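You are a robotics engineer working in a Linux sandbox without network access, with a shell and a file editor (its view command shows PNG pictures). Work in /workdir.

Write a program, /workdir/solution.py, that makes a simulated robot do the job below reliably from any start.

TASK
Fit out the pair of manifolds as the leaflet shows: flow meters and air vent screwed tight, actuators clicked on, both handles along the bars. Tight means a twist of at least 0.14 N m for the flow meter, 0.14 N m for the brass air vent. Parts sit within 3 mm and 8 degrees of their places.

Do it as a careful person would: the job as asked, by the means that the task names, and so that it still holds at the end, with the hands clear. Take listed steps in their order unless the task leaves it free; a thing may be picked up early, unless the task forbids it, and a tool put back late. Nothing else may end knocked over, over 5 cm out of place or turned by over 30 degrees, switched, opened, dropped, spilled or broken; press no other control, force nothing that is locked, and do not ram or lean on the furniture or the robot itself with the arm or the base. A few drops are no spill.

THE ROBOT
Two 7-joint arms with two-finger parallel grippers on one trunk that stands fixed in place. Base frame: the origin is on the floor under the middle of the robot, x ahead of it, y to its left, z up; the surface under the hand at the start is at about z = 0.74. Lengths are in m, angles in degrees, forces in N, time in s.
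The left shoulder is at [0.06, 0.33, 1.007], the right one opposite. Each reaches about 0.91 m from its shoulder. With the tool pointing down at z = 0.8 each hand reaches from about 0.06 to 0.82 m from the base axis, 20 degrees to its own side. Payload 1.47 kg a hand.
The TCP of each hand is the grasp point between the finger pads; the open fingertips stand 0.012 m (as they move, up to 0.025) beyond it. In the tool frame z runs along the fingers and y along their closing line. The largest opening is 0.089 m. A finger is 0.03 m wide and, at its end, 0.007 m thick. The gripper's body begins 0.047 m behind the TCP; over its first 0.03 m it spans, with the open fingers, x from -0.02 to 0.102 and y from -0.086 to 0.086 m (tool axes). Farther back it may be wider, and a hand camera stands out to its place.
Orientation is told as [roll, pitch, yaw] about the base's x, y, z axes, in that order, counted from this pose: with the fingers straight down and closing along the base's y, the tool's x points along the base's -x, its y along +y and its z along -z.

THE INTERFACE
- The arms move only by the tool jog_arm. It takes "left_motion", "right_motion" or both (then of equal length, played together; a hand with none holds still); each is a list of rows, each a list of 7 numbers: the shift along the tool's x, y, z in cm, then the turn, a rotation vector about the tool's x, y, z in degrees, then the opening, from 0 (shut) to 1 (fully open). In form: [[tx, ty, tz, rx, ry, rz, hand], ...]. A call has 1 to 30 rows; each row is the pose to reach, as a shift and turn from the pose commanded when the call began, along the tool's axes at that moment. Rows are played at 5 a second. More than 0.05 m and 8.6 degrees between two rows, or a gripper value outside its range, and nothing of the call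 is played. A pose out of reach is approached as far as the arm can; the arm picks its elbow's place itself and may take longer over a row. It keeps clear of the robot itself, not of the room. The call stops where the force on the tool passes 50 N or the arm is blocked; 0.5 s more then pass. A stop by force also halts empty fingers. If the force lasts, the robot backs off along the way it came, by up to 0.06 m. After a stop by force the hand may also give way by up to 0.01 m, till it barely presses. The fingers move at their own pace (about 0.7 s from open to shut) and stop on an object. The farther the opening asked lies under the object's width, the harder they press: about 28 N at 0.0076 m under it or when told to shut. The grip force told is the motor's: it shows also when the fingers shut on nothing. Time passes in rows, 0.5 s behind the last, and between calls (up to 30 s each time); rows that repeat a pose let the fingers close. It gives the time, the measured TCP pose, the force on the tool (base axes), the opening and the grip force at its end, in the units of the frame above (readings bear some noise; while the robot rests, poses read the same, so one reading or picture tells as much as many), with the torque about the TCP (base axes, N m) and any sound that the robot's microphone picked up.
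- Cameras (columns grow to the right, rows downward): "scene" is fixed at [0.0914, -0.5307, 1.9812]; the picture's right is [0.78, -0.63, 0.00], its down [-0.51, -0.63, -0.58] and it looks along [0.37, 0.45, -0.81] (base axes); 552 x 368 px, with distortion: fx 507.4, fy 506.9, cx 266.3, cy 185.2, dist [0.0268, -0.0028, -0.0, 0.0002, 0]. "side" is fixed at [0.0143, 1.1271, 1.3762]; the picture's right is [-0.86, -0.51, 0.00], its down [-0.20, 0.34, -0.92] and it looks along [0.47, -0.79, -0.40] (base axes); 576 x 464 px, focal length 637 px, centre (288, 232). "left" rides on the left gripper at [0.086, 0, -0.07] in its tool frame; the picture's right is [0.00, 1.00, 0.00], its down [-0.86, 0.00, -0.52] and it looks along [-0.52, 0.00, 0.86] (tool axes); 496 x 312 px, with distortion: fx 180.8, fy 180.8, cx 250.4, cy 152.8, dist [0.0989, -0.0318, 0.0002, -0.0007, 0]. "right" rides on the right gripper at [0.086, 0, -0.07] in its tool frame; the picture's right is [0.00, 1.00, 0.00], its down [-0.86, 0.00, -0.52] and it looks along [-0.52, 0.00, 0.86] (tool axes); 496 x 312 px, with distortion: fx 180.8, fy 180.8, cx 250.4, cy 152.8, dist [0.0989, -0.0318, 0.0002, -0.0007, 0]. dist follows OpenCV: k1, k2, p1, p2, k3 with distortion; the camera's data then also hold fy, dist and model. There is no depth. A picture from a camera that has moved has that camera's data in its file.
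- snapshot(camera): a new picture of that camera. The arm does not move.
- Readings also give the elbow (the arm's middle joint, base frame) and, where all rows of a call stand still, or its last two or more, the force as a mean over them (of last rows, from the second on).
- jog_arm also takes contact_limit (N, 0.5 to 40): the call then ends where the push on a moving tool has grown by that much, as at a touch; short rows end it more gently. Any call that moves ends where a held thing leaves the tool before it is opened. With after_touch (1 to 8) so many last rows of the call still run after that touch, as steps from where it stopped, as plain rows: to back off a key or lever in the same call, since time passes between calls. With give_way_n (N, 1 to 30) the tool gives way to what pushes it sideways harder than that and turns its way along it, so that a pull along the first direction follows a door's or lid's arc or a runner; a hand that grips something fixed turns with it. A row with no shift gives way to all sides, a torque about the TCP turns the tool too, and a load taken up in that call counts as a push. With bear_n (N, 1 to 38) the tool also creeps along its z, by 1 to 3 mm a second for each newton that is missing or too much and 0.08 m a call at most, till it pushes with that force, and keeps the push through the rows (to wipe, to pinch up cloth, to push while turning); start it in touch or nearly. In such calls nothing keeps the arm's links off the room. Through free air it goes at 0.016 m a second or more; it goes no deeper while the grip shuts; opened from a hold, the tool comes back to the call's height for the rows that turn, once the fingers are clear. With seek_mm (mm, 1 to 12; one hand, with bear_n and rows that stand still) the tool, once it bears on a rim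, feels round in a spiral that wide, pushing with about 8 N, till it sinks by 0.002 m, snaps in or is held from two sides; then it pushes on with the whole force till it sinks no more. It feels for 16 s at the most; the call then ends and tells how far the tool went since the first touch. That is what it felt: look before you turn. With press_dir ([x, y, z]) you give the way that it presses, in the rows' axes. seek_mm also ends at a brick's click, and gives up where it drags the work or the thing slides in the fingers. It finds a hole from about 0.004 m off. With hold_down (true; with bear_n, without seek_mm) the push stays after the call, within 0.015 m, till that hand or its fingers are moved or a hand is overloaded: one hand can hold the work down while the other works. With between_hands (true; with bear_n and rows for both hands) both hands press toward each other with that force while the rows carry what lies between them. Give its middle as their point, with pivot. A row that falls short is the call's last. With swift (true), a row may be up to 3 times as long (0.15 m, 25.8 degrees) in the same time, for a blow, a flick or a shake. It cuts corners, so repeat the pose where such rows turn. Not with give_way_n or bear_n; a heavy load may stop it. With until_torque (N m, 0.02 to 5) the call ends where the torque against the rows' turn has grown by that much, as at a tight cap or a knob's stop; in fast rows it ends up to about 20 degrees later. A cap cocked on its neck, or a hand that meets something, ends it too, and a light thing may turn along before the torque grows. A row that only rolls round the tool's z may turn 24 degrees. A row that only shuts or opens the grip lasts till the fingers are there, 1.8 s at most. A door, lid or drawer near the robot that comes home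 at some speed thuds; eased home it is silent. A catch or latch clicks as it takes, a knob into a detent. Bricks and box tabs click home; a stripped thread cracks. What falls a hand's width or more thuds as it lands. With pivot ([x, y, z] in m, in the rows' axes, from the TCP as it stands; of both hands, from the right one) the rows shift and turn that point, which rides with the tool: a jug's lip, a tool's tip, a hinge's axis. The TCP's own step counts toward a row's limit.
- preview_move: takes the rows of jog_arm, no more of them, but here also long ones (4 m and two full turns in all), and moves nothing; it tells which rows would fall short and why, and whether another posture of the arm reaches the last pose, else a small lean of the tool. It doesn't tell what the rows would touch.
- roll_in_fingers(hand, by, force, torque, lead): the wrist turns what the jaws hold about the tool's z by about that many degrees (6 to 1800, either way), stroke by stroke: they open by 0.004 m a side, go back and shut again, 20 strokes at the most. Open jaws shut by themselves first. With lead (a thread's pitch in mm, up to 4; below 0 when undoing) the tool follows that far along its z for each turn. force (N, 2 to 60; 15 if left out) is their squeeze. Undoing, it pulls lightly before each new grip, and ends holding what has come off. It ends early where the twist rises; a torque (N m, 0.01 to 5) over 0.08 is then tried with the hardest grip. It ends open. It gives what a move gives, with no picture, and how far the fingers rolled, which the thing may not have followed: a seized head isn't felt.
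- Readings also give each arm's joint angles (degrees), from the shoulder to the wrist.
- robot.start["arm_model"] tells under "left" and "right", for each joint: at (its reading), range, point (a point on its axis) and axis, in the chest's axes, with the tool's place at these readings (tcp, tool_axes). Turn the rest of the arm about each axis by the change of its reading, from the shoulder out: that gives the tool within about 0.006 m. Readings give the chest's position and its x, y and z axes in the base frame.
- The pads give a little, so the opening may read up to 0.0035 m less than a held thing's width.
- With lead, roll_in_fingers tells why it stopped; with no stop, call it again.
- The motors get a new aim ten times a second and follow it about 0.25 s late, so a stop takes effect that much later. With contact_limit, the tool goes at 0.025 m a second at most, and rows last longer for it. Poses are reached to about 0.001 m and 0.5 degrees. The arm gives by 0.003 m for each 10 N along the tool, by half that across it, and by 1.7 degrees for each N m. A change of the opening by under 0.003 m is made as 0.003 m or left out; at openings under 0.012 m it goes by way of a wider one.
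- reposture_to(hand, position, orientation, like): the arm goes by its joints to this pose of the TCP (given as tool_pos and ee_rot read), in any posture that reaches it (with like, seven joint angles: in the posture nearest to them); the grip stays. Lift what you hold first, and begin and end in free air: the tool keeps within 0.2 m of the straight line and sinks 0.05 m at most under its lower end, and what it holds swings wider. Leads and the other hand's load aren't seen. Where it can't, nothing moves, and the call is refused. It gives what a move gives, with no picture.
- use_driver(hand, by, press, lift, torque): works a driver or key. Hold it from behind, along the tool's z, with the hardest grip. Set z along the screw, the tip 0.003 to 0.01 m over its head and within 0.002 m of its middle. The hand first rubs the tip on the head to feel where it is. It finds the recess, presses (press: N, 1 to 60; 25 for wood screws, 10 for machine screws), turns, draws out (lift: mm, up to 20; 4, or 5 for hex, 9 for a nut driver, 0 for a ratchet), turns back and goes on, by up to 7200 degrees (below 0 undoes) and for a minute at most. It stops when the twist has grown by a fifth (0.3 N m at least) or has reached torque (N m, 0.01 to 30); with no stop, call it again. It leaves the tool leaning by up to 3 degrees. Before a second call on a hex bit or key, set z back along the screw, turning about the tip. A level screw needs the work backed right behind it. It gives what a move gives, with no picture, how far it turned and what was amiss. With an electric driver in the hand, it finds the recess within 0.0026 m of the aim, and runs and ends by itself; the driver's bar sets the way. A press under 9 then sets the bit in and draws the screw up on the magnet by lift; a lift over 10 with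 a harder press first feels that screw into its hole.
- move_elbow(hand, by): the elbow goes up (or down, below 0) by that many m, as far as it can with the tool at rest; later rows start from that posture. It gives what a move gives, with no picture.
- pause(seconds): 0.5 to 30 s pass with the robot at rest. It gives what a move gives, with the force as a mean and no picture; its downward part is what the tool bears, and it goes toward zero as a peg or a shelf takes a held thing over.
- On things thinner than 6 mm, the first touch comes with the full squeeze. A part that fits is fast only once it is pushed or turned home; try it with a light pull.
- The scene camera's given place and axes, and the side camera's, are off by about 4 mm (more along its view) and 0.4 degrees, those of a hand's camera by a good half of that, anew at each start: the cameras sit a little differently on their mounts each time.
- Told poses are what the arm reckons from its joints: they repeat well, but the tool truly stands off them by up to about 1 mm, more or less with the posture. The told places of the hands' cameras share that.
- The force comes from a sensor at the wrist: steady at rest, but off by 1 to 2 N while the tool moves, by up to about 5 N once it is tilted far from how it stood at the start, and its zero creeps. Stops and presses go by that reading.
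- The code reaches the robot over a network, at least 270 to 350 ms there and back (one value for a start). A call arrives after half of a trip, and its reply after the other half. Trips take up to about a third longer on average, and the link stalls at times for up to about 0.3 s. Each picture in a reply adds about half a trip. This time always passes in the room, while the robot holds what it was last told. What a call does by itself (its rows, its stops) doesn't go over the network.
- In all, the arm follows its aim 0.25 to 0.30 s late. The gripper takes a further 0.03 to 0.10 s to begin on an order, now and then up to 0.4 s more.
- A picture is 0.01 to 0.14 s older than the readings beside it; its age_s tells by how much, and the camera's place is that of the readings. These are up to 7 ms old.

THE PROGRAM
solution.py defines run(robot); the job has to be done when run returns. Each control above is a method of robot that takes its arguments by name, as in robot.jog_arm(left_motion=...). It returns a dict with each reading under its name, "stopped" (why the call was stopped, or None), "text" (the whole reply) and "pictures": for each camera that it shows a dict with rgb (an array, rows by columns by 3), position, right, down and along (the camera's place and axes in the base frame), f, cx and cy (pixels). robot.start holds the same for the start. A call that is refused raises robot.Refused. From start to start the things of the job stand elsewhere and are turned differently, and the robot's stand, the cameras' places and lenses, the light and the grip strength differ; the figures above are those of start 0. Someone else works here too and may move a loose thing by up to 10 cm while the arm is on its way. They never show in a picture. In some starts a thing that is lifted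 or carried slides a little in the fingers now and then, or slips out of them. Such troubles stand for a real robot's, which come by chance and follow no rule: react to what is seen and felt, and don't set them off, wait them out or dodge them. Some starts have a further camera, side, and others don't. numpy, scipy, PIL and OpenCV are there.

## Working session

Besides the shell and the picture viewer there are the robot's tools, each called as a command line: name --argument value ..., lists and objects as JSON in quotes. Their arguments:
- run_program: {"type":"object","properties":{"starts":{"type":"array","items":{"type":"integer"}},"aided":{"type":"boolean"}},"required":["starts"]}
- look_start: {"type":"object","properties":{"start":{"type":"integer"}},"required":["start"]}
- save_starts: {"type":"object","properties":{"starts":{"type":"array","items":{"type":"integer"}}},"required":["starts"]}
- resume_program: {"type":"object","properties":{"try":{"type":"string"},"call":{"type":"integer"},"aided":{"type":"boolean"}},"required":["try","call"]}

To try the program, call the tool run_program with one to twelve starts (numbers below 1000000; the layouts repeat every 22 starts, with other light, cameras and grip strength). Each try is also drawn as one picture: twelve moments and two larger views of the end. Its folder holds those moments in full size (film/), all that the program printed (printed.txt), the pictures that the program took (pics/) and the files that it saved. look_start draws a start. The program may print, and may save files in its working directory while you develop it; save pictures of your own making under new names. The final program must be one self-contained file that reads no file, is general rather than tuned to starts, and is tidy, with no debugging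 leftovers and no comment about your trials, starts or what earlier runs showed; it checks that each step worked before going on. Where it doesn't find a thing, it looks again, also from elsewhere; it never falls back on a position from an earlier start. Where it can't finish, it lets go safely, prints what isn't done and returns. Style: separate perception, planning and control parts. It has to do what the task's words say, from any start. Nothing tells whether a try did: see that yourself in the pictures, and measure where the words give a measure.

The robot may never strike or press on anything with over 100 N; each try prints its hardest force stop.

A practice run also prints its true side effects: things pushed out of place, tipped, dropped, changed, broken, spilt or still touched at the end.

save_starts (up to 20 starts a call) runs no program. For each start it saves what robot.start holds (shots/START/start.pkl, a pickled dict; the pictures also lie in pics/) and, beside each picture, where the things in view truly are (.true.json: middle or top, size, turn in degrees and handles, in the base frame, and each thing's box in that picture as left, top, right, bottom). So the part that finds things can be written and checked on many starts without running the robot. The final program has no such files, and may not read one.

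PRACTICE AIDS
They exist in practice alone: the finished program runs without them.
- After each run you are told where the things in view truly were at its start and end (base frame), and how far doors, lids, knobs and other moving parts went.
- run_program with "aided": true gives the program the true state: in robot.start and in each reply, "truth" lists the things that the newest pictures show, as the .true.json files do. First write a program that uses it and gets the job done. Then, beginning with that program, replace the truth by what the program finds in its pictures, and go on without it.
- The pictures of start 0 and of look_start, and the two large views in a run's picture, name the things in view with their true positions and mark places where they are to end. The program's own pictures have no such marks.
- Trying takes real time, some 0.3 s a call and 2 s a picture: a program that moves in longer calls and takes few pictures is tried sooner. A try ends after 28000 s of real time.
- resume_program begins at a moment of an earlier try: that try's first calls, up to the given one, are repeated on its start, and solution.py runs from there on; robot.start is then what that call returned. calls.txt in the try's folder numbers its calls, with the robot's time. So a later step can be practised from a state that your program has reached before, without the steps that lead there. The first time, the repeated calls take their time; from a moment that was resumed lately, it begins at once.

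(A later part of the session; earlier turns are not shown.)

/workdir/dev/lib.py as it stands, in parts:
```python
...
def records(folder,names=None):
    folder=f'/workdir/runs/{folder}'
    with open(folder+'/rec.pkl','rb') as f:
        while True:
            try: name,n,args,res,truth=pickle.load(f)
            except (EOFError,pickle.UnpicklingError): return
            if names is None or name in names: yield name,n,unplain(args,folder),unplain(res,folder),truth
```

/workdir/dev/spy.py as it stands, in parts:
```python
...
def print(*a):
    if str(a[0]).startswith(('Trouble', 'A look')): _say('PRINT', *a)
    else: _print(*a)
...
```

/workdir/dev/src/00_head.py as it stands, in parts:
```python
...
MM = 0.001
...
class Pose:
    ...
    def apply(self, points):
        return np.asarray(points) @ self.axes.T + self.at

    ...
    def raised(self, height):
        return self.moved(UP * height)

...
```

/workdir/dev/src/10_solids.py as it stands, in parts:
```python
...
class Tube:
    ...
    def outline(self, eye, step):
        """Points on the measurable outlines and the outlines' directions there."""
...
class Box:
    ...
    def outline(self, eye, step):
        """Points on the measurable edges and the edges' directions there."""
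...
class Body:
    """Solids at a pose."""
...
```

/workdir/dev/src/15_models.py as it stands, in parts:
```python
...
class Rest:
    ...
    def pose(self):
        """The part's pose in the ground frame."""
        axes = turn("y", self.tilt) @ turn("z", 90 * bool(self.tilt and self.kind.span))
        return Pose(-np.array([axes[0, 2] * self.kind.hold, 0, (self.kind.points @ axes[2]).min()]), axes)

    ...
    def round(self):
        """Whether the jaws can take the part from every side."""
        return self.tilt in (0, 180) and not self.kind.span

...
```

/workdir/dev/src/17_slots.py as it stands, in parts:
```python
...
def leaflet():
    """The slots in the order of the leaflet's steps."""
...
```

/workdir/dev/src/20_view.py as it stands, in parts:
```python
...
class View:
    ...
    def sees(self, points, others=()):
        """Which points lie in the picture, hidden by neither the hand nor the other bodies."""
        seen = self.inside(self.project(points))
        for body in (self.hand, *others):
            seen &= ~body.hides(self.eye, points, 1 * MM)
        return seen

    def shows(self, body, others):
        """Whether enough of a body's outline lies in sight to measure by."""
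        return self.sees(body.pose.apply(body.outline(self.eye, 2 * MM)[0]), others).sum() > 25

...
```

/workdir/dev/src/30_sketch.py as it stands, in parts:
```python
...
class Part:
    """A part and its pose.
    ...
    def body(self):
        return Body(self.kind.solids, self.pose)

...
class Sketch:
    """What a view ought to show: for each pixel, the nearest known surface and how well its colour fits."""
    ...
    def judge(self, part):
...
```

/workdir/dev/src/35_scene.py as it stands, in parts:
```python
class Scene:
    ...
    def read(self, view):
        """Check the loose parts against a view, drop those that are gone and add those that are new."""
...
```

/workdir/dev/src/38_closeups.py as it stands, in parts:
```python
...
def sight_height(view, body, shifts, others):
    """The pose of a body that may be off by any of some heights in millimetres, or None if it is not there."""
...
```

```bash
cd /workdir; cat dev/src/60_job.py
```

```text
# ======================================================================
# The job
# ======================================================================

ATTEMPTS = 8
WOUND = 70
CLOSE = 0.22
SLIDES = np.arange(5, -36, -2.5)
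PERCHED = 4.5 * MM
FIRST_LOOKS = ((0.56, 0.10, 15), (0.52, -0.05, 30), (0.52, 0.22, 0))
TABLE_SPOTS = ((0.72, -0.32), (0.55, -0.30), (0.75, 0.30), (0.76, 0.50), (0.55, 0.50), (0.52, 0.25))
MORE_SPOTS = ((0.45, 0.10), (0.42, 0.62), (0.70, 0.65), (0.85, 0.40), (0.66, 0.10),
              (0.42, -0.45), (0.68, -0.48), (0.85, -0.38), (0.45, -0.12), (0.66, -0.10))


class Job:
    """Works through the leaflet's steps, with one arm at a time."""

    def __init__(self, robot):
        self.link = Link(robot)
        self.arms = {hand: Arm(self.link, hand) for hand in ("right", "left")}
        self.slots = leaflet()
        self.scene = self.planner = self.busy = None

    # Getting about

    def use(self, hand, afresh=False):
        """An empty arm in a plain posture, with the other one out of its way."""
        arm = self.arms[hand]
        if afresh or self.busy != hand or slant(arm.aim) > STEEP or np.abs(arm.joints[[2, 4]]).max() > WOUND:
            self.park()
        self.busy = hand
        return arm

    def park(self):
        if self.busy:
            arm = self.arms[self.busy]
            self.travel(arm, arm.reach.home)
            arm.go_home()
            self.busy = None

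    def travel(self, arm, goal, width=None):
        """Bring a hand over everything to a pose. The fingers narrow before the way and widen after it."""
        width = arm.width if width is None else width
        arm.width = min(arm.width, width)
        cloud = np.vstack([hand_cloud(arm.load.width), arm.load.points]) if arm.load else hand_cloud(arm.width)
        for corner in self.planner.route(arm.hand, arm.joints, arm.aim, goal, cloud):
            arm.move(corner)
        if width > arm.width:
            arm.set_fingers(width)

    # Looking

    def find_manifold(self):
        """Find the manifold, and learn from it how each camera sits on its hand."""
        for arm in self.arms.values():
            arm.go_home()
        arm = self.use("right")
        for x, y, heading in FIRST_LOOKS:
            arm.move(Pose(np.array([x, -y, 1.04]), attitude(heading, 25)))
            views = [arm.look()]
            arm.calibration.table = table_colour(views)
            pose, score = spot_manifold(views[0])
            if score > 0.3:
                break
        else:
            raise Mishap("the manifold is not to be seen")
        self.scene = Scene(pose)
        self.planner = Planner(self.scene, {hand: arm.reach for hand, arm in self.arms.items()})
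        for hand, arm in self.arms.items():
            side = arm.reach.side
            for aside, lean, distance in ((0, 25, 0.30), (-70, 0, 0.22), (0, 15, 0.21), (90, 0, 0.22))[hand == "right":]:
                target = self.scene.manifold.apply([0, side * 0.05, 0.09])
                self.travel(self.use(hand), self.planner.viewpoint(hand, target, side * aside, lean, distance))
                views.append(arm.look())
                if arm.calibration.table is None:
                    arm.calibration.table = table_colour(views[-1:])
            self.scene.manifold, share = calibrate(views, self.scene.manifold)
            if share < 0.3:
                raise Mishap("the manifold's outlines do not fit")
            self.planner = Planner(self.scene, self.planner.reaches)
            self.survey(spot for spot in TABLE_SPOTS if spot[1] * side > 0)
        self.survey(MORE_SPOTS, enough=self.scene.complete)

    def survey(self, spots, aside=0, enough=lambda: False):
        """Look at spots of the table from above, one after the other, until enough has been found."""
        for x, y in spots:
            if enough():
                return
            arm = self.use("left" if y > 0 else "right")
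            away = np.linalg.norm(arm.reach.shoulder[:2] - [x, y])
            lean = np.interp(away, (0.3, 0.48, 0.66, 0.85), (0, 28, 28, STEEP - 1))
            try:
                self.travel(arm, self.planner.viewpoint(arm.hand, np.array([x, y, TABLE_Z]), aside, lean, 0.31), OPEN)
            except Mishap as mishap:
                print(f"A look is left out: {mishap}")
            self.scene.update(arm.look())

    def search(self, kind, place, asides=(0,)):
        """Look for the missing parts of a kind, standing or fallen: from where the hand is, at a place, and farther off."""
        self.scene.upset, place = True, tuple(place[:2])
        self.scene.update(self.arms[self.busy or "right"].look())
        spots = sorted(TABLE_SPOTS + MORE_SPOTS,
                       key=lambda spot: (spot[1] * place[1] < 0, np.linalg.norm(np.subtract(spot, place))))
        for aside in asides:
            self.survey([place, *spots], aside, lambda: self.scene.missing(kind) <= 0)

    def find(self, slot):
        """The loose parts that will do for a slot; only the one that sits on it, if one does. Look if none is known."""
        def known():
            return [part for part in self.scene.loose if part.kind is slot.kind]

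        if not known():
            self.search(slot.kind, self.arms[self.busy or "right"].tool.at, (0, 40, -40))
        if not known():
            raise Mishap(f"no {slot.kind.name} is to be seen")
        place = (self.scene.manifold @ slot.place).at
        return [part for part in known() if np.linalg.norm(part.pose.at - place) < 30 * MM] or known()

    def watch(self, arm):
        """Look at what an arm holds and allow for how far it has slid. Returns the view."""
        view, load = arm.look(), arm.load
        before = view.tool @ load.shown
        now = sight_height(view, Body(load.kind.solids, before), SLIDES, self.scene.bodies())
        if now is None:
            raise Mishap(f"the {load.kind.name} is not seen where it was held")
        if abs(now.at[2] - before.at[2]) > 1.5 * MM:
            arm.load = load.moved(view.tool.axes.T @ UP * (now.at[2] - before.at[2]))
        return view

    # Taking a part

    def face(self, slot):
        """Bring a hand over what is to be taken next for a slot, once that has been looked at from close by."""
        for tries in range(ATTEMPTS):
            parts = self.find(slot)
            fetch = self.planner.fetch(slot, parts)
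            if fetch is None:
                self.survey([part.pose.at[:2] for part in parts], (30, -30)[self.scene.looks % 2])
                raise Mishap(f"there is no way to take the {slot.kind.name}")
            arm, above = self.arms[fetch.hand], fetch.way()[-1]
            if tries and self.busy == fetch.hand and arm.width == fetch.opening and arm.aim.near(above, 12 * MM, 10):
                return arm, fetch
            self.travel(self.use(fetch.hand, fetch.grip.lean > STEEP), above, fetch.opening)
            if tries and fetch.part.seen == self.scene.looks and fetch.part.range < CLOSE:
                return arm, fetch
            self.scene.update(arm.look())
        raise Mishap(f"the {slot.kind.name} is not where it seems to be")

    def take(self, arm, fetch):
        """Pick up a part from above it."""
        try:
            load = self.grasp(arm, fetch)
        except Mishap:
            self.planner.failures.append(fetch.tool)
            arm.set_fingers(fetch.opening)
            self.withdraw(arm, fetch.way()[1:])
            self.scene.loose.remove(fetch.part)
            self.search(fetch.part.kind, fetch.part.pose.at)
            raise
        self.scene.loose.remove(fetch.part)
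        arm.load = load
        try:
            self.withdraw(arm, fetch.way()[1:])
        except Mishap:
            self.withdraw(arm, fetch.way()[1:])
            raise

    def grasp(self, arm, fetch):
        """Go down to a part and shut the fingers on it. Returns it as their load."""
        part, way, others = fetch.part, fetch.way(), self.scene.bodies(fetch.part)
        arm.move(way[-1])
        for pose in way[-2::-1]:
            arm.approach(pose)
        pose = sight_resting(arm.look(), part, others)
        if pose is None:
            raise Mishap(f"the {part.kind.name} is not between the fingers")
        part.pose = pose
        arm.move(fetch.tool)
        arm.set_fingers(0)
        load, view = fetch.load(arm.tool), arm.look()
        shown = sight_height(view, Body(part.kind.solids, arm.tool @ load.pose), (0,), others)
        if shown is None or not arm.holds(load.width):
            raise Mishap(f"the fingers have no proper hold of the {part.kind.name}")
        return replace(load, width=arm.opening, shown=view.tool.inverse() @ shown)

    def withdraw(self, arm, way):
        """Leave a place among things by those poses of a way that lie above the hand."""
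        for pose in way:
            if pose.at[2] > arm.aim.at[2] + MM:
                arm.move(pose, 12 * MM)

    def set_down(self, arm):
        """Put what an arm holds on a free spot of the table."""
        self.attempt(self.watch, arm)
        tool, _ = self.planner.berthing(arm.hand, arm.load, self.planner.room())
        if tool is None:
            raise Mishap(f"there is no room to put the {arm.load.kind.name} down")
        self.travel(arm, tool.raised(BERTH_HEIGHT))
        self.let_go(arm)

    def let_go(self, arm):
        """Lower what an arm holds until it touches, let go of it and see how it comes to rest."""
        above, part = arm.aim, Part(arm.load.kind, arm.aim @ arm.load.pose)
        height = above.apply(arm.load.points)[:, 2].min() - TABLE_Z
        try:
            if not arm.feel(above.raised(15 * MM - height), BUMP, 6 * MM):
                arm.feel(above.raised(-8 * MM - height))
        finally:
            arm.release()
            arm.rise_to(above)
        part.pose = part.ground.raised(TABLE_Z - part.ground.at[2]) @ part.rest.pose
        self.scene.loose.append(part)
        self.search(part.kind, part.pose.at)

    # Putting it in its place

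    def seat(self, arm, slot):
        """Put the part that an arm holds into its slot, let go of it and see that it is there."""
        snaps, resting = self.link.snaps, (self.scene.manifold @ slot.place).raised(slot.rest)
        try:
            self.insert(arm, slot)
        except Dropped as dropped:
            if np.linalg.norm(dropped.place[:2] - resting.at[:2]) > 40 * MM:
                raise
        pose = sight_fitted(arm.look(), Part(slot.kind, resting), self.scene.bodies())
        if pose is None:
            raise Dropped(slot.kind, resting.at)
        if pose.at[2] > resting.at[2] + PERCHED:
            self.scene.loose.append(Part(slot.kind, pose))
            raise Mishap(f"the {slot.name} sits too high")
        slot.part = Part(slot.kind, resting)
        slot.done = not slot.fastening or (slot.fastening == "click" and self.link.snaps > snaps)
        self.scene.fitted.append(slot.part)

    def insert(self, arm, slot):
        angle, _ = self.planner.seating(arm.hand, arm.load, slot, self.planner.room(slot.base and slot.base.part))
        if angle is None:
            raise Mishap(f"there is no room to fit the {slot.name}")
        turned = slot.place @ Pose.upright(0, 0, 0, angle)
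        hover = (self.scene.manifold @ turned).raised(slot.top + HOVER) @ arm.load.pose.inverse()
        self.travel(arm, hover)
        try:
            rest = self.sink(arm, slot, turned, hover)
            if slot.fastening == "thread":
                arm.play(arc(arm.aim.raised(-MM), rest.at, 0, FIRST_TURN))
            arm.release()
        finally:
            arm.rise_to(hover)

    def sink(self, arm, slot, turned, hover):
        """Sight a slot and lower the held part until it is in or holds fast. Returns the part's pose there."""
        snaps = self.link.snaps
        for _ in range(3):
            arm.move(hover, 12 * MM)
            view = self.watch(arm)
            manifold = sight_slot(view, self.scene, slot, Body(slot.kind.solids, view.tool @ arm.load.pose))
            rest = (manifold @ turned).raised(slot.rest)
            if arm.lower(rest, slot):
                if arm.excess(rest) > slot.leeway:
                    self.watch(arm)
                if arm.excess(rest) > slot.leeway:
                    arm.work_in(rest, slot)
                if arm.excess(rest) < slot.leeway or self.link.snaps > snaps or not arm.lift_off():
                    return rest
        raise Mishap(f"the {slot.name} does not go in")

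    def screw(self, slot):
        hand, tool, sweep = self.planner.stance(slot, self.busy)
        arm, width = self.use(hand), slot.kind.width + PLAY
        self.travel(arm, tool.raised(0.045), width)
        axis = (sight_slot(arm.look(), self.scene, slot) @ slot.place).at
        tool = tool.moved(axis - (self.scene.manifold @ slot.place).at)
        arm.move(tool.raised(0.045))
        try:
            arm.approach(tool)
            arm.screw(tool, axis, sweep, slot.kind)
        finally:
            arm.set_fingers(width)
            arm.rise_to(tool.raised(0.06))

    def click(self, slot):
        hand, tool = self.planner.pressing(slot.part, self.busy)
        arm, snaps = self.use(hand), self.link.snaps
        self.travel(arm, tool.raised(HOVER), 0.0)
        arm.move(tool.raised(8 * MM))
        if arm.feel(tool.raised(-5 * MM)):
            arm.press()
        arm.rise_to(tool.raised(HOVER))
        if self.link.snaps == snaps:
            raise Mishap(f"the {slot.name} did not click")

    def fill(self, slot):
        """Fetch, seat and fasten one part, going on from where an earlier attempt ended."""
        if slot.part is None:
            arm, fetch = self.face(slot)
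            self.take(arm, fetch)
            if fetch.slot is None:
                return
            self.seat(arm, slot)
        if not slot.done:
            {"thread": self.screw, "click": self.click}[slot.fastening](slot)
        slot.part.pose, slot.done = self.scene.manifold @ slot.place, True

    def attempt(self, step, *arguments):
        """Try a step. If it goes wrong, say so, and look for what has fallen."""
        try:
            step(*arguments)
        except Mishap as mishap:
            print(f"Trouble: {mishap}")
            if isinstance(mishap, Dropped):
                self.attempt(self.search, mishap.kind, mishap.place)

    def empty_hands(self):
        """Put down what a hand still holds: on a free spot if that can be done, or else on what lies under it."""
        for arm, step in product(self.arms.values(), (self.set_down, self.set_down, self.let_go)):
            if arm.load:
                self.attempt(step, arm)

    def work(self):
        self.find_manifold()
        for slot in self.slots:
            for _ in range(ATTEMPTS):
                if slot.done or (slot.base and not slot.base.done):
                    break
                self.attempt(self.fill, slot)
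                self.empty_hands()
        self.park()


def run(robot):
    job = Job(robot)
    job.attempt(job.work)
    undone = [slot.name for slot in job.slots if not slot.done]
    print("Not done: " + ", ".join(undone) if undone else "All parts are fitted.")
```

```bash
cd /workdir; cat dev/build.py dev/spy.py dev/plain.py dev/lib.py dev/e_drop.py dev/ed.py dev/brief.py dev/sh.sh; cat /tmp/r1.py; cat /tmp/p1.py
```

```text
"""build.py final | dev [state.pkl] [only=a,b] [extra=file]"""
import sys,glob,base64
src=''.join(open(f).read() for f in sorted(glob.glob('/workdir/dev/src/*.py')))
if sys.argv[1]!='final':
    st=[a for a in sys.argv[2:] if a.endswith('.pkl')]; only=[a[5:].split(',') for a in sys.argv[2:] if a.startswith('only=')]
    src+=open('/workdir/dev/plain.py').read()
    src+='import base64\nRESUME = '+(f'_pk.loads(base64.b64decode({base64.b64encode(open(st[0],"rb").read())!r}))' if st else 'None')+f'\nONLY = {only[0] if only else None}\n'
    src+=open('/workdir/dev/spy.py').read()
    for a in sys.argv[2:]:
        if a.startswith('extra='): src+=open(a[6:]).read()
open('/workdir/solution.py','w').write(src); compile(src,'solution.py','exec'); print(len(src.split('\n')),'lines')
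_S = {'n': RESUME['n'] if RESUME else 0, 't': 0, 'truth': [], 'depth': 0, 'job': None, 'real': _time.time()}
_log = open('log.txt', 'w', buffering=1); _rec = open('rec.pkl', 'wb')
_print = print
def _say(*a): _print(' ' * _S['depth'] + ' '.join(str(x) for x in a), file=_log)
def print(*a):
    if str(a[0]).startswith(('Trouble', 'A look')): _say('PRINT', *a)
    else: _print(*a)
def _mm(v, d=1): return '[' + ' '.join(f'{x*1000:.{d}f}' for x in np.ravel(v)) + ']'
def _att(p):
    s, h = swing_and_heading(p.axes); return f'h{h:.0f} l{np.linalg.norm(s):.0f}'
_call = Link.call
def _spy_call(self, control, **kw):
    try: r = _call(self, control, **kw)
    except Mishap as e: _say('REFUSED', control, e); raise
    _S['n'] += 1; _S['t'] = self.readings['time']
    if control == 'snapshot':
        _S['truth'] = r.get('truth', []); _say(f"#{_S['n']} snapshot {kw['camera']}"); return r
    h = kw.get('hand') or ('left' if 'left_motion' in kw else 'right'); L = self.readings
    rows = kw.get(h + '_motion', [])
    ex = [l for l in r['text'].split('\n') if not l.startswith(('left_', 'right_', 'chest', 'time', 'stops so far')) and 'joints allow' not in l]
    ex = ' | '.join(ex).split('; the commanded')[0].replace('the force on the tool changed by as much as was asked', 'TOUCH').replace('the torque grew by the amount asked', 'TORQUE')
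    T = Pose(np.array(L[h + '_tool_pos']), Rotation.from_euler('xyz', L[h + '_ee_rot'], degrees=True).as_matrix() @ TOOL_DOWN)
    _say(f"#{_S['n']} t{L['time']:.0f} {h[0]} {control[:3]}{len(rows)}", *[f'{k[:3]}={v}' for k, v in kw.items() if k in ('contact_limit', 'until_torque', 'bear_n')], _mm(T.at), _att(T),
         'F', L[h + '_ft_force'], 'Tz', L[h + '_wrist_torque'][2], f"o{L[h + '_opening']*1000:.1f}", 'J' + ','.join(f'{q:.0f}' for q in L[h + '_joint angles']) if control != 'jog_arm' or len(rows) > 5 else '', ex[:200])
    return r
Link.call = _spy_call
_vinit = View.__init__
def _spy_view(self, picture, opening, calibration):
    _vinit(self, picture, opening, calibration)
    self._pic = {k: v for k, v in picture.items() if k != 'rgb'}; self._opening = opening
View.__init__ = _spy_view
_look = Arm.look
def _spy_look(self):
    v = _look(self); v._file = f"{_S['n']:03d}_{self.hand}.png"; return v
Arm.look = _spy_look
_TN = {'lock ring': 'red lock ring', 'actuator': 'valve actuator', 'red handle': 'red butterfly handle', 'blue handle': 'blue butterfly handle'}
def _true(kind, pose):
    ts = [t for t in _S['truth'] if t['name'] == _TN.get(kind.name, kind.name)]
    if not ts: return f'tilt ?/{pose.tilt:.0f}'
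    mid = pose.apply([0, 0, kind.points[:, 2].max() / 2])
    t = min(ts, key=lambda t: np.linalg.norm(t['centre'] - mid))
    return f"true-est {_mm([*(t['centre'] - mid)[:2], t['foot_top_z'][0] - pose.apply(kind.points)[:, 2].min()])} tilt {t['tilt']}/{pose.tilt:.1f} yaw {t['yaw']:.0f}/{pose.yaw:.0f}"
_refine = refine
def refine(*a, **k):
    r = _refine(*a, **k); _S['share'] = r[1]; return r
def _record(name, describe, owner=None):
    f = getattr(owner, name) if owner else globals()[name]
    def g(*a, **k):
        before = plain(a); t = _time.process_time(); r = f(*a, **k)
        _pk.dump((name, _S['n'], before, plain(r), _S['truth']), _rec); _rec.flush()
        _say('*', name, describe(r, *a), f'({_time.process_time() - t:.1f}s)')
        return r
    if owner: setattr(owner, name, g)
    else: globals()[name] = g
def _d(a, b): return f'd{_mm(b.at - a.at, 2)} r{np.round(turn_vector(b.axes @ a.axes.T), 1)}'
_record('sight_resting', lambda r, v, p, o: f"{p.kind.name} {_d(p.pose, r) if r else None} sh{_S['share']:.2f} {_true(p.kind, r or p.pose)}")
_record('sight_slot', lambda r, v, s, sl, *c: f"{_d(s.manifold @ sl.place, r @ sl.place)} sh{_S['share']:.2f}")
_record('sight_fitted', lambda r, v, p, o: f"{r and _mm(r.at - p.pose.at)} {_true(p.kind, p.pose)}")
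_record('sight_height', lambda r, v, b, s, o: f"{r and _d(b.pose, r)} {_true([k for k in KINDS if k.solids is b.solids][0], b.pose)}")
_record('calibrate', lambda r, V, p: f"{_mm(r[0].at)} yaw {r[0].yaw:.2f} sh{r[1]:.2f} mount {np.round(V[-1].calibration.mount / MOUNT_UNITS, 2)}")
_record('update', lambda r, s, v: f"missing { {k.name: s.missing(k) for k in KINDS if s.missing(k)} } rack {s.rack and _mm(s.rack.at, 0)} " + ' '.join(f'<{p.kind.name} {_mm(p.pose.at, 0)} {_true(p.kind, p.pose)}>' for p in s.loose if p.rest.tilt and p.seen == s.looks), Scene)
def _trace(owner, name, describe=lambda *a: '', result=None):
    f = getattr(owner, name)
    def g(self, *a, **k):
        if not result: _say('>', name, describe(*a))
        _S['depth'] += 1; t = _time.process_time()
        try: r = f(self, *a, **k)
        except Mishap as e: _say('!', name, e); raise
        finally: _S['depth'] -= 1
        if result: _say('*', name, result(r), f'({_time.process_time() - t:.1f}s)')
        return r
    setattr(owner, name, g)
for _n in ('take', 'seat', 'screw', 'click', 'park', 'set_down', 'search'): _trace(Job, _n)
_trace(Arm, 'snug')
_seated = Arm.excess
def _spy_seated(self, rest):
    e = round((self.tool.apply(self.load.pose.at)[2] - rest.at[2]) * 1000, 1)
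    if e != _S.get('excess'): _say('* excess', e)
    _S['excess'] = e; return _seated(self, rest)
Arm.excess = _spy_seated
for _n in ('work_in', 'lift_off'): _trace(Arm, _n)
_trace(Planner, 'fetch', result=lambda f: f and f"{f.hand} {f.part.kind.name} {_mm(f.part.pose.at)} tilt{f.part.pose.tilt:.0f} lean{f.grip.lean} spin{f.grip.spin} rise{f.grip.rise*1000:.0f} shift{f.grip.shift*1000:.0f} back{f.back*1000:.0f}" + ' STAGE' * (f.slot is None))
_trace(Planner, 'stance', result=lambda r: f"{r[0]} {_att(r[1])} sweep{r[2]}")
_fill = Job.fill
def _spy_fill(self, slot):
    _say(f"===== {slot.name} n{_S['n']} t{_S['t']:.0f} real{_time.time() - _S['real']:.0f}")
    st = {'model': {k: _S['start'][k] for k in ('arm_model', 'chest position', 'chest axes')}, 'n': _S['n'], 'scene': plain(self.scene), 'busy': self.busy,
          'slots': [(s.done, self.scene.fitted.index(s.part) if s.part else None) for s in self.slots],
          'arms': {h: (a.calibration.mount, a.calibration.table, a.width, None) for h, a in self.arms.items()}}
    _pk.dump(st, open(f"state_{_S['n']}.pkl", 'wb'))
    return _fill(self, slot)
Job.fill = _spy_fill
if RESUME:
    def _restore(self):
        self.scene = unplain(RESUME['scene']); self.busy = RESUME['busy']
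        for s, (done, k) in zip(self.slots, RESUME['slots']): s.done, s.part = done, None if k is None else self.scene.fitted[k]
        for h, (m, t, w, l) in RESUME['arms'].items():
            a = self.arms[h]; a.calibration.mount, a.calibration.table, a.width, a.load = m, t, w, unplain(l)
        self.planner = Planner(self.scene, {h: a.reach for h, a in self.arms.items()})
    Job.find_manifold = _restore
    _linit = Link.__init__
    def _spy_linit(self, robot):
        _linit(self, robot); self.readings.update(RESUME['model'])
        if 'left_tool_pos' not in self.readings: self.readings.update(robot.pause(seconds=0.5)); _S['n'] += 1
    Link.__init__ = _spy_linit
if ONLY:
    _leaflet = leaflet
    _work = Job.work
    def _spy_work(self):
        fm = self.find_manifold
        def g(): fm(); self.slots = [s for s in self.slots if any(o in s.name for o in ONLY)]
        self.find_manifold = g; return _work(self)
    Job.work = _spy_work
_run = run
def run(robot):
    _S['start'] = RESUME['model'] if RESUME else robot.start
    try: _run(robot)
    finally: print(f"calls {_S['n']} sim {_S['t']:.0f} s real {_time.time() - _S['real']:.0f} s cpu {_time.process_time():.0f} s")


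# ---------------------------------------------------------------- dev only
import pickle as _pk, time as _time, os as _os
def plain(x):
    if isinstance(x, Pose): return ('~pose', x.at, x.axes)
    if isinstance(x, Kind): return ('~kind', x.name)
    if isinstance(x, Part): return ('~part', x.kind.name, plain(x.pose), x.range, x.seen, x.stray)
    if isinstance(x, Slot): return ('~slot', x.name)
    if isinstance(x, View): return ('~view', x._pic, x._file, x._opening, x.calibration.mount.copy(), x.calibration.table)
    if isinstance(x, Scene): return ('~scene', plain(x.manifold), plain(x.rack), plain(x.loose), plain(x.fitted), x.looks, x.upset)
    if isinstance(x, Body):
        for n, s in _SOLIDS().items():
            if x.solids is s: return ('~body', n, plain(x.pose))
        return None
    if isinstance(x, (list, tuple)): return [plain(y) for y in x]
    if isinstance(x, dict): return {k: plain(y) for k, y in x.items()}
    return x
def _SOLIDS(): return {'M': MANIFOLD, 'L': LEAFLET_STAND, 'R': RACK, **{k.name: k.solids for k in KINDS}}
@lru_cache(maxsize=None)
def _pictures(folder):
    import glob, json
    return {(tuple(j['position']), j.get('age_s')): f[:-4] + 'png' for f in glob.glob(folder + '/pics/*.json') if 'true' not in f for j in [json.load(open(f))]}
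def _picture_file(folder, pic): return _pictures(folder)[(tuple(float(p) for p in pic['position']), pic.get('age_s'))]
def unplain(x, folder=''):
    u = lambda y: unplain(y, folder)
    K = {k.name: k for k in KINDS}
    if isinstance(x, tuple):
        t = x[0]
        if t == '~pose': return Pose(x[1], x[2])
        if t == '~kind': return K[x[1]]
        if t == '~part': return Part(K[x[1]], u(x[2]), *x[3:])
        if t == '~slot': return [s for s in leaflet() if s.name == x[1]][0]
        if t == '~body': return Body(_SOLIDS()[x[1]], u(x[2]))
        if t == '~scene':
            s = Scene(u(x[1])); s.rack, s.loose, s.fitted, s.looks = u(x[2]), u(x[3]), u(x[4]), x[5]; s.upset = bool(x[6]) if len(x) > 6 else False; return s
        if t == '~view':
            v = View({**x[1], 'rgb': cv2.imread(_picture_file(folder, x[1]))[..., ::-1]}, x[3], Calibration(x[4], x[5])); v._file, v._pic, v._opening = x[2], x[1], x[3]; return v
    if isinstance(x, list): return [u(y) for y in x]
    if isinstance(x, dict): return {k: u(y) for k, y in x.items()}
    return x
import sys,pickle,glob,time,os
exec(''.join(open(f).read() for f in sorted(glob.glob('/workdir/dev/src/*.py'))))
def tool_of(r,h): return Pose(np.array(r[h+'_tool_pos']),Rotation.from_euler('xyz',r[h+'_ee_rot'],degrees=True).as_matrix()@TOOL_DOWN)
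def survey(start):
    data,o=pickle.load(open(glob.glob(f'/workdir/runs/01[23]_start{start}/survey.pkl')[0],'rb'))
    C={'left':Calibration(),'right':Calibration()}
    V={'left':[],'right':[]}; truth={}
    for h,p,r in data:
        V[h].append(View(p,0.0887,C[h]))
        for t in r['truth']: truth[(t['name'],tuple(t['centre']))]=t
    for h in V: C[h].table=table_colour(V[h][:1])
    f=f'/tmp/cal{start}.pkl'; M=None
    if os.path.exists(f):
        at,ax,C['left'].mount,C['right'].mount=pickle.load(open(f,'rb')); M=Pose(at,ax)
    return V,list(truth.values()),M
def draw(v,bodies,sc=3,all_edges=False,col=(0,255,0)):
    im=cv2.resize((255*(v.image/255)**0.75).astype(np.uint8)[...,::-1],None,fx=sc,fy=sc,interpolation=cv2.INTER_CUBIC)
    for b in bodies:
        if all_edges:
            import copy
            S=[copy.copy(s) for s in b.solids]
            for s in S: s.edges='tsb' if isinstance(s,Tube) else 'a'
            b=Body(S,b.pose)
        p,_=b.outline(v.eye,max(0.001,2*v.pixel_size(b.pose.at))); p=b.pose.apply(p); p=p[v.inside(v.project(p))]
        for q in (v.project(p)+0.5)*sc-0.5: cv2.circle(im,(int(round(q[0])),int(round(q[1]))),1,col,-1)
    return im
KN=lambda:{'red lock ring':RING,'flow meter':FLOW_METER,'valve actuator':ACTUATOR,'red thermometer':RED_THERMOMETER,'blue thermometer':BLUE_THERMOMETER,'red butterfly handle':RED_HANDLE,'blue butterfly handle':BLUE_HANDLE}
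def true_parts(T):
    K=KN()
    P=[(K[t['name']],Pose.upright(*t['centre'][:2],t['foot_top_z'][0],t['yaw'])) for t in T if t['name'] in K]
    b=np.array([t['centre'] for t in T if t['name']=='blue thermometer'][0]); r=np.array([t['centre'] for t in T if t['name']=='red thermometer'][0])
    fm=np.mean([t['centre'] for t in T if t['name']=='flow meter'],0)
    RP=Pose.upright(*((b+r)/2)[:2],TABLE_Z,bearing((b+r)/2-fm))
    P.append((VENT,RP@Pose.upright(0.07,0,0.0105)))
    return P,RP@Pose.upright(-0.035,0,0)
def crop(v,point,half,bodies=(),size=300,all_edges=False):
    c=v.project(point); r=half/v.pixel_size(point); sc=size/(2*r)
    A=np.array([[sc,0,size/2-sc*c[0]],[0,sc,size/2-sc*c[1]]])
    im=cv2.warpAffine((255*(v.image/255)**0.75).astype(np.uint8)[...,::-1],A,(size,size),flags=cv2.INTER_CUBIC)
    import copy
    for b in bodies:
        if all_edges:
            S=[copy.copy(s) for s in b.solids]
            for s in S: s.edges=('tsbi' if s.bore else 'tsb') if isinstance(s,Tube) else 'a'
            b=Body(S,b.pose)
        p,_=b.outline(v.eye,0.002); p=b.pose.apply(p)
        for q in v.project(p)*sc+A[:,2]: cv2.circle(im,(int(round(q[0])),int(round(q[1]))),1,(0,255,0),-1)
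    return im
def sheet(ims,cols,name='v/a.png'):
    ims=list(ims)
    while len(ims)%cols: ims.append(np.zeros_like(ims[0]))
    cv2.imwrite(name,np.vstack([np.hstack(ims[i:i+cols]) for i in range(0,len(ims),cols)]))
exec(open('/workdir/dev/plain.py').read())
def records(folder,names=None):
    folder=f'/workdir/runs/{folder}'
    with open(folder+'/rec.pkl','rb') as f:
        while True:
            try: name,n,args,res,truth=pickle.load(f)
            except (EOFError,pickle.UnpicklingError): return
            if names is None or name in names: yield name,n,unplain(args,folder),unplain(res,folder),truth

# practice experiment: open the fingers on the way, once for each slot
_insert = Job.insert; _dropped = set()
def _drop_insert(self, arm, slot):
    if slot.name in _dropped: return _insert(self, arm, slot)
    _dropped.add(slot.name)
    rng = np.random.default_rng(int(abs(arm.aim.at[0]) * 1e6) % 100000)
    up = arm.aim.raised(max(0, rng.uniform(0.86, 0.93) - arm.aim.at[2])); arm.move(up)
    goal = (self.scene.manifold @ slot.place).at
    way = np.r_[(goal - up.at)[:2], 0]; way *= rng.uniform(0.0, 0.07) / np.linalg.norm(way)
    poses = arm.reach.glide(arm.aim, up.moved(way), 15 * MM); poses += [poses[-1]] * 2
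    load, arm.load = arm.load, None
    k = max(0, len(poses) - 4)
    arm.play(poses, [0] * k + [load.width + PLAY] * (len(poses) - k)); _say('DROP', _mm(arm.tool.apply(load.pose.at)))
    raise Dropped(load.kind, arm.tool.apply(load.pose.at))
Job.insert = _drop_insert
D='/workdir/dev/src/'
def sub(f,a,b):
    s=open(D+f).read(); assert s.count(a)==1,(f,s.count(a),a); open(D+f,'w').write(s.replace(a,b))
def between(f,a,b,new):
    s=open(D+f).read(); assert s.count(a)==1,(f,s.count(a),a); i=s.index(a); j=s.index(b,i) if b else len(s); open(D+f,'w').write(s[:i]+new+s[j:])
import sys,re,glob
for run in [r for a in sys.argv[1:] for r in sorted(glob.glob(f'/workdir/runs/{a}*'))]:
    line='## '+run.split('/')[-1]
    for l in open(f'{run}/log.txt'):
        s=l.strip()
        if s.startswith('====='):
            m=re.match(r'===== (.*) n(\d+) t(\d+)',s); n=m[1].split(); line+=f' | {n[0][0]}{n[1][0]}{n[-1][-1] if n[-1].isdigit() else ""}#{m[2]}'
        elif s.startswith('* fetch') and 'None' not in s:
            m=re.search(r'fetch (.).* tilt(\S+) lean(\S+) spin(\S+) rise(\S+) shift(\S+) back(\S+)',s); f=f' {m[1]}{m[3]}'+'b'*(m[7]!='0')+f'T{m[2]}'*(int(m[2])>5)+'STAGE'*('STAGE' in s)
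            line+=f if not line.endswith(f) else '.'
        elif s.startswith('* excess'): line+=' '+s.split()[2]
        elif 'bea=' in s: line+='s' if 'two sides' in s else 'S'
        elif s.startswith('> work_in'): line+='w'
        elif s.startswith('> lift_off'): line+='^'
        elif s.startswith('* fetch None'): line+=' NOWAY'
        elif s.startswith('> snug'): line+='~'
        elif s.startswith('> search'): line+=' SEARCH'
        elif s.startswith('> set_down'): line+=' SETDOWN'
        elif 'heard: snap' in s: line+=' c%.0f'%float(re.search(r'F \[.*?, .*?, (\S+)\]',s)[1])
        elif s.startswith('! '): line+=' !'+s[2:70]
    print(line)
S () 
{ 
    awk -v a="$2" -v b="$3" '{ if (match($0,/#[0-9]+/)) n=substr($0,RSTART+1,RLENGTH-1)+0; if (n>=a && n<=b) print }' runs/$1/log.txt | cut -c1-${4:-170} | sed 's/stopped in row \([0-9]*\) ([a-z]* hand):/r\1/'
}
exec(open('/workdir/dev/lib.py').read())
ims=[]
for run in ['027_start22','027_start27','027_start40','027_start44','027_start45']:
    k=0
    for name,n,(v,p,o),r,T in records(run,['sight_resting']):
        if r is None and k<2:
            k+=1; ims.append(crop(v,p.middle,0.045,[p.body],size=300)); cv2.putText(ims[-1],f'{run[-2:]} {n}',(5,15),0,0.5,(0,255,255))
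sheet(ims,5)
exec(open('/workdir/dev/lib.py').read())
st=pickle.load(open('/workdir/shots/0/start.pkl','rb'))
RE={h:Reach(st['arm_model'][h],Pose(np.array(st['chest position']),squared(st['chest axes']))) for h in ('left','right')}
def layout(s):
    V,T,M=survey(s); P,R=true_parts(T)
    S=Scene(M); S.rack=R; S.loose=[Part(k,p if k.period!=360 else p@Pose.upright(0,0,0,90)) if k.period else Part(k,Pose(p.at,M.axes)) for k,p in P]
    return S
def play(s,S,slots):
    t=time.time(); M=S.manifold
    PL=Planner(S,RE); out=[]; at={h:r.home for h,r in RE.items()}; Q={h:r.home_joints for h,r in RE.items()}
    def go(h,goal,cloud):
        try: r=PL.route(h,Q[h],at[h],goal,cloud)
        except Mishap as e: out.append('ROUTE!'); r=[goal]
        P=RE[h].postures(Q[h],*r); Q[h]=P[-1]; at[h]=goal
        if not all(map(RE[h].sound,P)): out.append(f'UNSOUND{np.round(Q[h]).astype(int)}'); Q[h]=RE[h].postures(RE[h].home_joints,goal)[-1]
    def park(h):
        go(h,RE[h].home,hand_cloud(0.04)); Q[h]=RE[h].home_joints
    for sl in slots:
      for _ in range(4):
        t1=time.time()
        try: f=PL.fetch(sl,[p for p in S.loose if p.kind is sl.kind])
        except Mishap as e: out.append(f'FAIL {sl.name}'); break
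        t1=time.time()-t1
        c1=crowding(PL.room(f.part),f.opening,f.way())
        if f.grip.lean>STEEP or slant(at[f.hand])>STEEP or max(abs(Q[f.hand][[2,4]]))>70: park(f.hand); out.append('P')
        go(f.hand,f.way()[-1],hand_cloud(f.opening))
        L=f.load(f.tool); S.loose.remove(f.part); cl=np.vstack([hand_cloud(L.width),L.points])
        o=f'{sl.name[0]}{sl.name[-1]}:{f.hand[0]}{f.grip.lean}'+(f'+{f.grip.rise*1000:.0f}' if f.grip.rise>0.003 else '')+'b'*bool(f.back)+(f's{f.grip.shift*1000:.0f}' if f.grip.shift else '')+(f'(gap{10-8*(c1/5)**.5:.1f})' if c1>1.2 else '')+(f'[{t1:.0f}s]' if t1>4 else '')
        if f.slot is None:
            tl,c=PL.berthing(f.hand,L,PL.room()); go(f.hand,tl.raised(0.09),cl)
            p=Part(L.kind,tl@L.pose); r=[r for r in L.kind.rests if r.settles[0]<=p.pose.tilt<=r.settles[1]][0]
            out.append(f'{o}>STAGE {L.kind.name} l{slant(tl):.0f} tilt{p.pose.tilt:.0f}')
            g=r.ground(p.pose); p.pose=Pose(np.r_[g.at[:2],TABLE_Z],g.axes)@r.pose; S.loose.append(p); continue
        a,c=PL.seating(f.hand,L,sl,PL.room(sl.base and sl.base.part))
        tool=M@sl.place@Pose.upright(0,0,0,a)@L.pose.inverse()
        go(f.hand,tool.raised(sl.top+HOVER),cl)
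        o+=f'h{swing_and_heading(tool.axes)[1]:.0f}'*int(slant(tool)>35)
        f.part.pose=M@sl.place; sl.part=f.part; S.fitted.append(f.part)
        o+=(f'(s{c-slant(tool)/20:.1f})' if c-slant(tool)/20>2.5 else '')+(f'>l{slant(tool):.0f}' if f.grip.rest.tilt else '')
        if sl.fastening=='thread':
            h,tl,sw=PL.stance(sl,f.hand); o+=f'/{h[0]}{180-tl.tilt:.0f}x{sw}'
            go(h,tl.raised(0.06),hand_cloud(f.opening))
        if sl.fastening=='click':
            h,tl=PL.pressing(f.part,f.hand); o+=f'/{h[0]}{180-tl.tilt:.0f}'*int(slant(tl)>1)
            go(h,tl.raised(HOVER),hand_cloud(0.0))
        out.append(o); break
    print(s,'%.0fs'%(time.time()-t),*out,flush=True)
if sys.argv[0].endswith('p1.py'):
    for s in eval(sys.argv[1]): play(s,layout(s),leaflet())
```

```bash
cd /workdir; cat > /tmp/r2.py <<'E'
exec(open('/workdir/dev/lib.py').read())
import collections
for run in sorted(glob.glob('runs/027_*')):
    run=run.split('/')[-1]; out=[]
    for name,n,(v,p,o),r,T in records(run,['sight_resting']):
        o=[b for b in o if b]
        c=v.sees(p.pose.apply(p.body.outline(v.eye,2*MM)[0]),o).sum()
        if r is None or c<45: out.append(f"{n}:{p.kind.name[:6]}:{c}:{'-' if r is None else '+'}:b{v.image.mean():.0f}")
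    print(run,*out)
E
OMP_NUM_THREADS=1 python /tmp/r2.py
```

```text
027_start22 463:lock r:0:-:b24
027_start27 409:lock r:131:-:b87 463:lock r:0:-:b37 471:lock r:0:-:b38 479:lock r:0:-:b38 487:lock r:0:-:b41 495:lock r:0:-:b36 503:lock r:0:-:b44 511:lock r:0:-:b37 519:lock r:0:-:b38
027_start36
027_start40 473:lock r:0:-:b53 483:lock r:0:-:b54 493:lock r:0:-:b47 503:lock r:0:-:b52 513:lock r:0:-:b51 523:lock r:0:-:b50 533:lock r:0:-:b51 543:lock r:0:-:b51
027_start42
027_start44 459:lock r:0:-:b41 469:lock r:0:-:b47 479:lock r:0:-:b45 489:lock r:0:-:b42 501:lock r:0:-:b43 511:lock r:0:-:b47 521:lock r:0:-:b45 531:lock r:0:-:b41
027_start45 469:lock r:105:-:b81 597:actuat:0:-:b78 608:actuat:23:+:b99
027_start46
027_start47
027_start48
```

```bash
cd /workdir; . dev/sh.sh; S 027_start27 400 412 200 | grep -v "jog" ; S 027_start45 462 472 200 | grep -v jog; cat > /tmp/r3.py <<'E'
exec(open('/workdir/dev/lib.py').read())
import collections
R=collections.defaultdict(list)
for run in sorted(glob.glob('runs/027_*'))+sorted(glob.glob('runs/026_*')):
    run=run.split('/')[-1]
    for name,n,(v,p,o),r,T in records(run,['sight_fitted']):
        o=[b for b in o if b]; M=o[0].pose; sk=Sketch(v,o)
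        def ev(pose):
            q=sight_height(v,Body(p.kind.solids,pose),np.arange(-2.5,23,2.5),o)
            if q is None: return None
            m=sk.judge(Part(p.kind,q)); return (round(m.gain),round(m.novelty,2),round(m.agreement,2),round((q.at-pose.at)[2]*1000,1))
        R[p.kind.name,'+'].append((run[-2:],n,ev(p.pose)))
        for sl in leaflet():
            pose=(M@sl.place).raised(sl.rest)
            d=np.linalg.norm(pose.at-p.pose.at)
            if 0.01<d<0.13 and not any(b.solids is sl.kind.solids and np.linalg.norm(b.pose.at-pose.at)<0.02 for b in o) and (sl.kind is p.kind or sl.kind.period):
                if not v.shows(Body(sl.kind.solids,pose),o+[p.body]): continue
                q=sight_height(v,Body(sl.kind.solids,pose),np.arange(-2.5,23,2.5),o+[p.body])
                if q is None: R[sl.kind.name,'-'].append((run[-2:],n,None)); continue
                m=Sketch(v,o+[p.body]).judge(Part(sl.kind,q)); R[sl.kind.name,'-'].append((run[-2:],n,(round(m.gain),round(m.novelty,2),round(m.agreement,2))))
pickle.dump(dict(R),open('/tmp/r3.pkl','wb'))
for k in sorted(R):
    L=[x for x in R[k] if x[2]]; L.sort(key=lambda x:x[2][1]*(1 if k[1]=='+' else -1))
    print(k,len(R[k]),'none',len(R[k])-len(L),L[:4])
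E
time OMP_NUM_THREADS=1 python /tmp/r3.py
```

```text
 * excess -0.0
 #403 snapshot left
 * sight_height d[-0.45 -0.31 -0.53] r[0.2 0.3 0. ] true-est [-1.0 0.8 0.0] tilt 0/0.0 yaw -172/0 (0.3s)
 * sight_fitted [-0.4 -0.3 -0.5] true-est [-1.0 0.8 0.0] tilt 0/0.0 yaw -172/0 (0.4s)
===== lock ring 3 n403 t952 real791
* fetch left lock ring [734.9 426.7 740.0] tilt0 lean0 spin15 rise2 shift0 back0 (0.4s)
#406 snapshot left
* update missing {} rack [644 -273 740]  (1.1s)
* fetch left lock ring [735.0 426.8 740.0] tilt0 lean0 spin15 rise2 shift0 back0 (0.4s)
> take 
 #409 snapshot left
 * sight_resting lock ring None sh0.03 true-est [32.0 63.1 0.0] tilt 0/0.0 yaw -89/0 (0.0s)
 > search 
  #412 snapshot left
  * update missing {} rack [644 -273 740]  (1.4s)
 ! take the lock ring is not between the fingers
PRINT Trouble: the lock ring is not between the fingers
===== lock ring 3 n412 t970 real807
* fetch left lock ring [710.8 325.3 740.0] tilt0 lean0 spin0 rise2 shift0 back0 (0.5s)
 #462 t1069 l rep0 [419.9 420.2 1030.6] h-0 l0 F [0.0, 0.6, 0.4] Tz 0.01 o42.0 J-5,-21,-8,127,-3,74,-12 
#465 snapshot left
* update missing {} rack [709 -333 740]  (0.4s)
* fetch left lock ring [891.7 275.5 740.0] tilt0 lean55 spin320 rise2 shift0 back45 (1.6s)
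> take 
 #469 snapshot left
 * sight_resting lock ring None sh0.00 true-est [62.3 -22.5 0.0] tilt 0/0.0 yaw -118/0 (0.0s)
 > search 
('actuator', '+') 39 none 0 [('36', 638, (-31, np.float64(-0.02), np.float32(0.0), np.float64(-1.0))), ('27', 544, (486, np.float64(0.3), np.float64(1.0), np.float64(0.8))), ('27', 638, (496, np.float64(0.31), np.float64(1.0), np.float64(0.1))), ('27', 576, (542, np.float64(0.33), np.float64(1.0), np.float64(0.5)))]
('actuator', '-') 43 none 43 []
('air vent', '+') 10 none 0 [('40', 346, (692, np.float64(0.5), np.float64(0.95), np.float64(-0.6))), ('45', 340, (641, np.float64(0.5), np.float64(0.93), np.float64(-0.1))), ('42', 337, (751, np.float64(0.54), np.float64(0.96), np.float64(-0.3))), ('46', 342, (740, np.float64(0.54), np.float64(0.96), np.float64(-0.7)))]
('blue handle', '+') 9 none 0 [('27', 722, (781, np.float64(0.95), np.float64(1.0), np.float64(-1.9))), ('42', 673, (745, np.float64(0.95), np.float64(1.0), np.float64(-0.1))), ('44', 731, (758, np.float64(0.96), np.float64(1.0), np.float64(-0.2))), ('48', 685, (779, np.float64(0.96), np.float64(1.0), np.float64(-0.9)))]
('blue handle', '-') 22 none 18 [('47', 51, (-1077, np.float64(-0.96), np.float64(0.0))), ('46', 601, (-319, np.float64(-0.98), np.float64(0.0))), ('45', 623, (-588, np.float64(-1.07), np.float64(0.0))), ('36', 494, (-1652, np.float64(-1.12), np.float64(0.0)))]
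('blue thermometer', '+') 10 none 0 [('27', 677, (918, np.float64(0.62), np.float64(0.98), np.float64(-0.3))), ('45', 656, (921, np.float64(0.62), np.float64(1.0), np.float64(-0.3))), ('46', 634, (1039, np.float64(0.7), np.float64(0.99), np.float64(-1.2))), ('42', 630, (1013, np.float64(0.71), np.float64(0.96), np.float64(0.1)))]
('blue thermometer', '-') 40 none 34 [('48', 424, (-1242, np.float64(-0.81), np.float64(0.0))), ('22', 410, (-1629, np.float64(-0.91), np.float64(0.0))), ('42', 407, (-2021, np.float64(-0.97), np.float64(0.0))), ('45', 413, (-1765, np.float64(-0.97), np.float64(0.0)))]
('flow meter', '+') 40 none 0 [('27', 262, (303, np.float64(0.29), np.float64(1.0), np.float64(0.3))), ('40', 208, (337, np.float64(0.32), np.float64(0.95), np.float64(0.5))), ('44', 196, (250, np.float64(0.32), np.float64(0.85), np.float64(0.5))), ('46', 53, (188, np.float64(0.32), np.float64(0.92), np.float64(2.5)))]
('flow meter', '-') 50 none 45 [('40', 208, (-828, np.float64(-0.57), np.float64(0.22))), ('47', 51, (-555, np.float64(-0.71), np.float64(0.34))), ('27', 51, (-588, np.float64(-0.76), np.float64(0.26))), ('40', 139, (-1162, np.float64(-0.87), np.float64(0.16)))]
('lock ring', '+') 36 none 0 [('48', 492, (299, np.float64(0.69), np.float64(1.0), np.float64(1.3))), ('47', 471, (350, np.float64(0.73), np.float64(1.0), np.float64(0.4))), ('46', 484, (327, np.float64(0.74), np.float64(1.0), np.float64(-0.4))), ('46', 457, (293, np.float64(0.79), np.float64(0.95), np.float64(0.3)))]
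('lock ring', '-') 38 none 11 [('42', 453, (-11, np.float64(-0.19), np.float64(0.74))), ('48', 468, (-62, np.float64(-0.3), np.float64(0.47))), ('45', 460, (-307, np.float64(-0.54), np.float64(0.2))), ('22', 456, (-343, np.float64(-0.57), np.float64(0.21)))]
('red handle', '+') 10 none 0 [('42', 695, (567, np.float64(0.73), np.float64(0.9), np.float64(-0.8))), ('44', 754, (626, np.float64(0.8), np.float64(0.96), np.float64(-0.2))), ('46', 707, (638, np.float64(0.82), np.float64(0.97), np.float64(0.4))), ('27', 741, (649, np.float64(0.83), np.float64(0.97), np.float64(-1.2)))]
('red handle', '-') 27 none 22 [('36', 494, (-368, np.float64(-1.11), np.float64(0.0))), ('46', 53, (-1367, np.float64(-1.16), np.float64(0.0))), ('47', 471, (-500, np.float64(-1.18), np.float64(0.0))), ('42', 476, (-665, np.float64(-1.22), np.float64(0.0)))]
('red thermometer', '+') 10 none 0 [('36', 1014, (1110, np.float64(0.72), np.float64(1.0), np.float64(-1.4))), ('42', 651, (1061, np.float64(0.72), np.float64(0.96), np.float64(-0.1))), ('45', 680, (1103, np.float64(0.72), np.float64(0.99), np.float64(-0.5))), ('27', 700, (1077, np.float64(0.73), np.float64(0.99), np.float64(-1.0)))]
('red thermometer', '-') 64 none 50 [('45', 340, (-840, np.float64(-0.72), np.float64(0.0))), ('40', 442, (-1957, np.float64(-0.78), np.float64(0.0))), ('46', 203, (-2467, np.float64(-0.84), np.float64(0.0))), ('44', 427, (-2230, np.float64(-0.86), np.float64(0.0)))]
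real	3m58.014s
user	3m48.354s
sys	0m4.362s
```

```bash
cd /workdir; for f in runs/02[1-7]_*/log.txt; do case $f in *025*) continue;; esac; awk -v f=$f '/\* fetch/{a=$0} /jog/{p=q; q=$0} /left the tool/{print f; print "   " substr(a,1,90); print "   " substr(p,1,70); print "   " substr(q,1,70) " " substr($0,index($0,"stopped"),30)}' $f; done 2>/dev/null | head -60
```

```text
runs/023_start27/log.txt
   * fetch left flow meter [548.1 -228.6 750.5] tilt0 lean20 spin315 rise2 shift0 back0 (2.1s
    #63 t161 l jog4 [650.1 165.1 915.5] h-2 l20 F [0.1, -0.1, 2.3] Tz -0.
    #64 t163 l jog7 [581.7 250.6 906.2] h4 l20 F [-0.3, 0.3, 0.1] Tz -0.0 stopped in row 4 (left hand): 
runs/023_start36/log.txt
   * fetch left blue handle [739.9 551.2 740.0] tilt0 lean10 spin0 rise7 shift0 back0 (0.2s)
    #737 t1595 l jog1 [740.0 550.9 879.3] h8 l10 F [0.8, -0.3, -0.6] Tz 0
    #738 t1596 l jog14 [703.9 478.5 883.1] h-19 l8 F [0.6, -0.2, -0.5] Tz stopped in row 4 (left hand): 
runs/023_start36/log.txt
   * fetch left blue handle [610.7 408.0 740.0] tilt0 lean0 spin0 rise7 shift0 back0 (0.1s)
    #1054 t2263 l jog1 [611.4 408.8 776.4] h4 l0 F [0.9, 0.3, 8.4] Tz -0.
    #1055 t2265 l jog8 [608.9 407.6 823.1] h4 l0 F [1.1, -0.4, -0.9] Tz 0 stopped in row 5 (left hand): 
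runs/027_start36/log.txt
   * fetch left actuator [666.7 421.3 740.0] tilt0 lean0 spin15 rise2 shift0 back0 (0.1s)
    #564 t1261 l jog1 [667.8 420.8 785.0] h15 l0 F [0.4, 0.5, -0.7] Tz -0
    #566 t1264 l jog6 [667.3 420.6 856.9] h15 l0 F [0.4, -0.1, -0.6] Tz 0 stopped in row 6 (left hand): 
runs/027_start46/log.txt
   * fetch left blue handle [784.8 419.3 740.0] tilt0 lean10 spin0 rise2 shift0 back0 (0.1s)
    #669 t1411 l jog1 [784.7 419.0 878.7] h18 l10 F [0.4, -0.1, 0.2] Tz -
    #670 t1413 l jog15 [706.7 318.0 883.1] h-30 l6 F [0.6, 0.2, 0.1] Tz - stopped in row 7 (left hand): 
runs/027_start48/log.txt
   * fetch left actuator [591.5 280.7 740.0] tilt0 lean0 spin345 rise2 shift0 back0 (0.1s)
    #597 t1322 l jog3 [521.1 211.9 893.5] h-38 l0 F [-0.8, 0.8, -0.6] Tz 
    #598 t1324 l jog4 [574.9 150.4 900.7] h-52 l0 F [-0.9, 0.4, 0.1] Tz 0 stopped in row 3 (left hand): 
```

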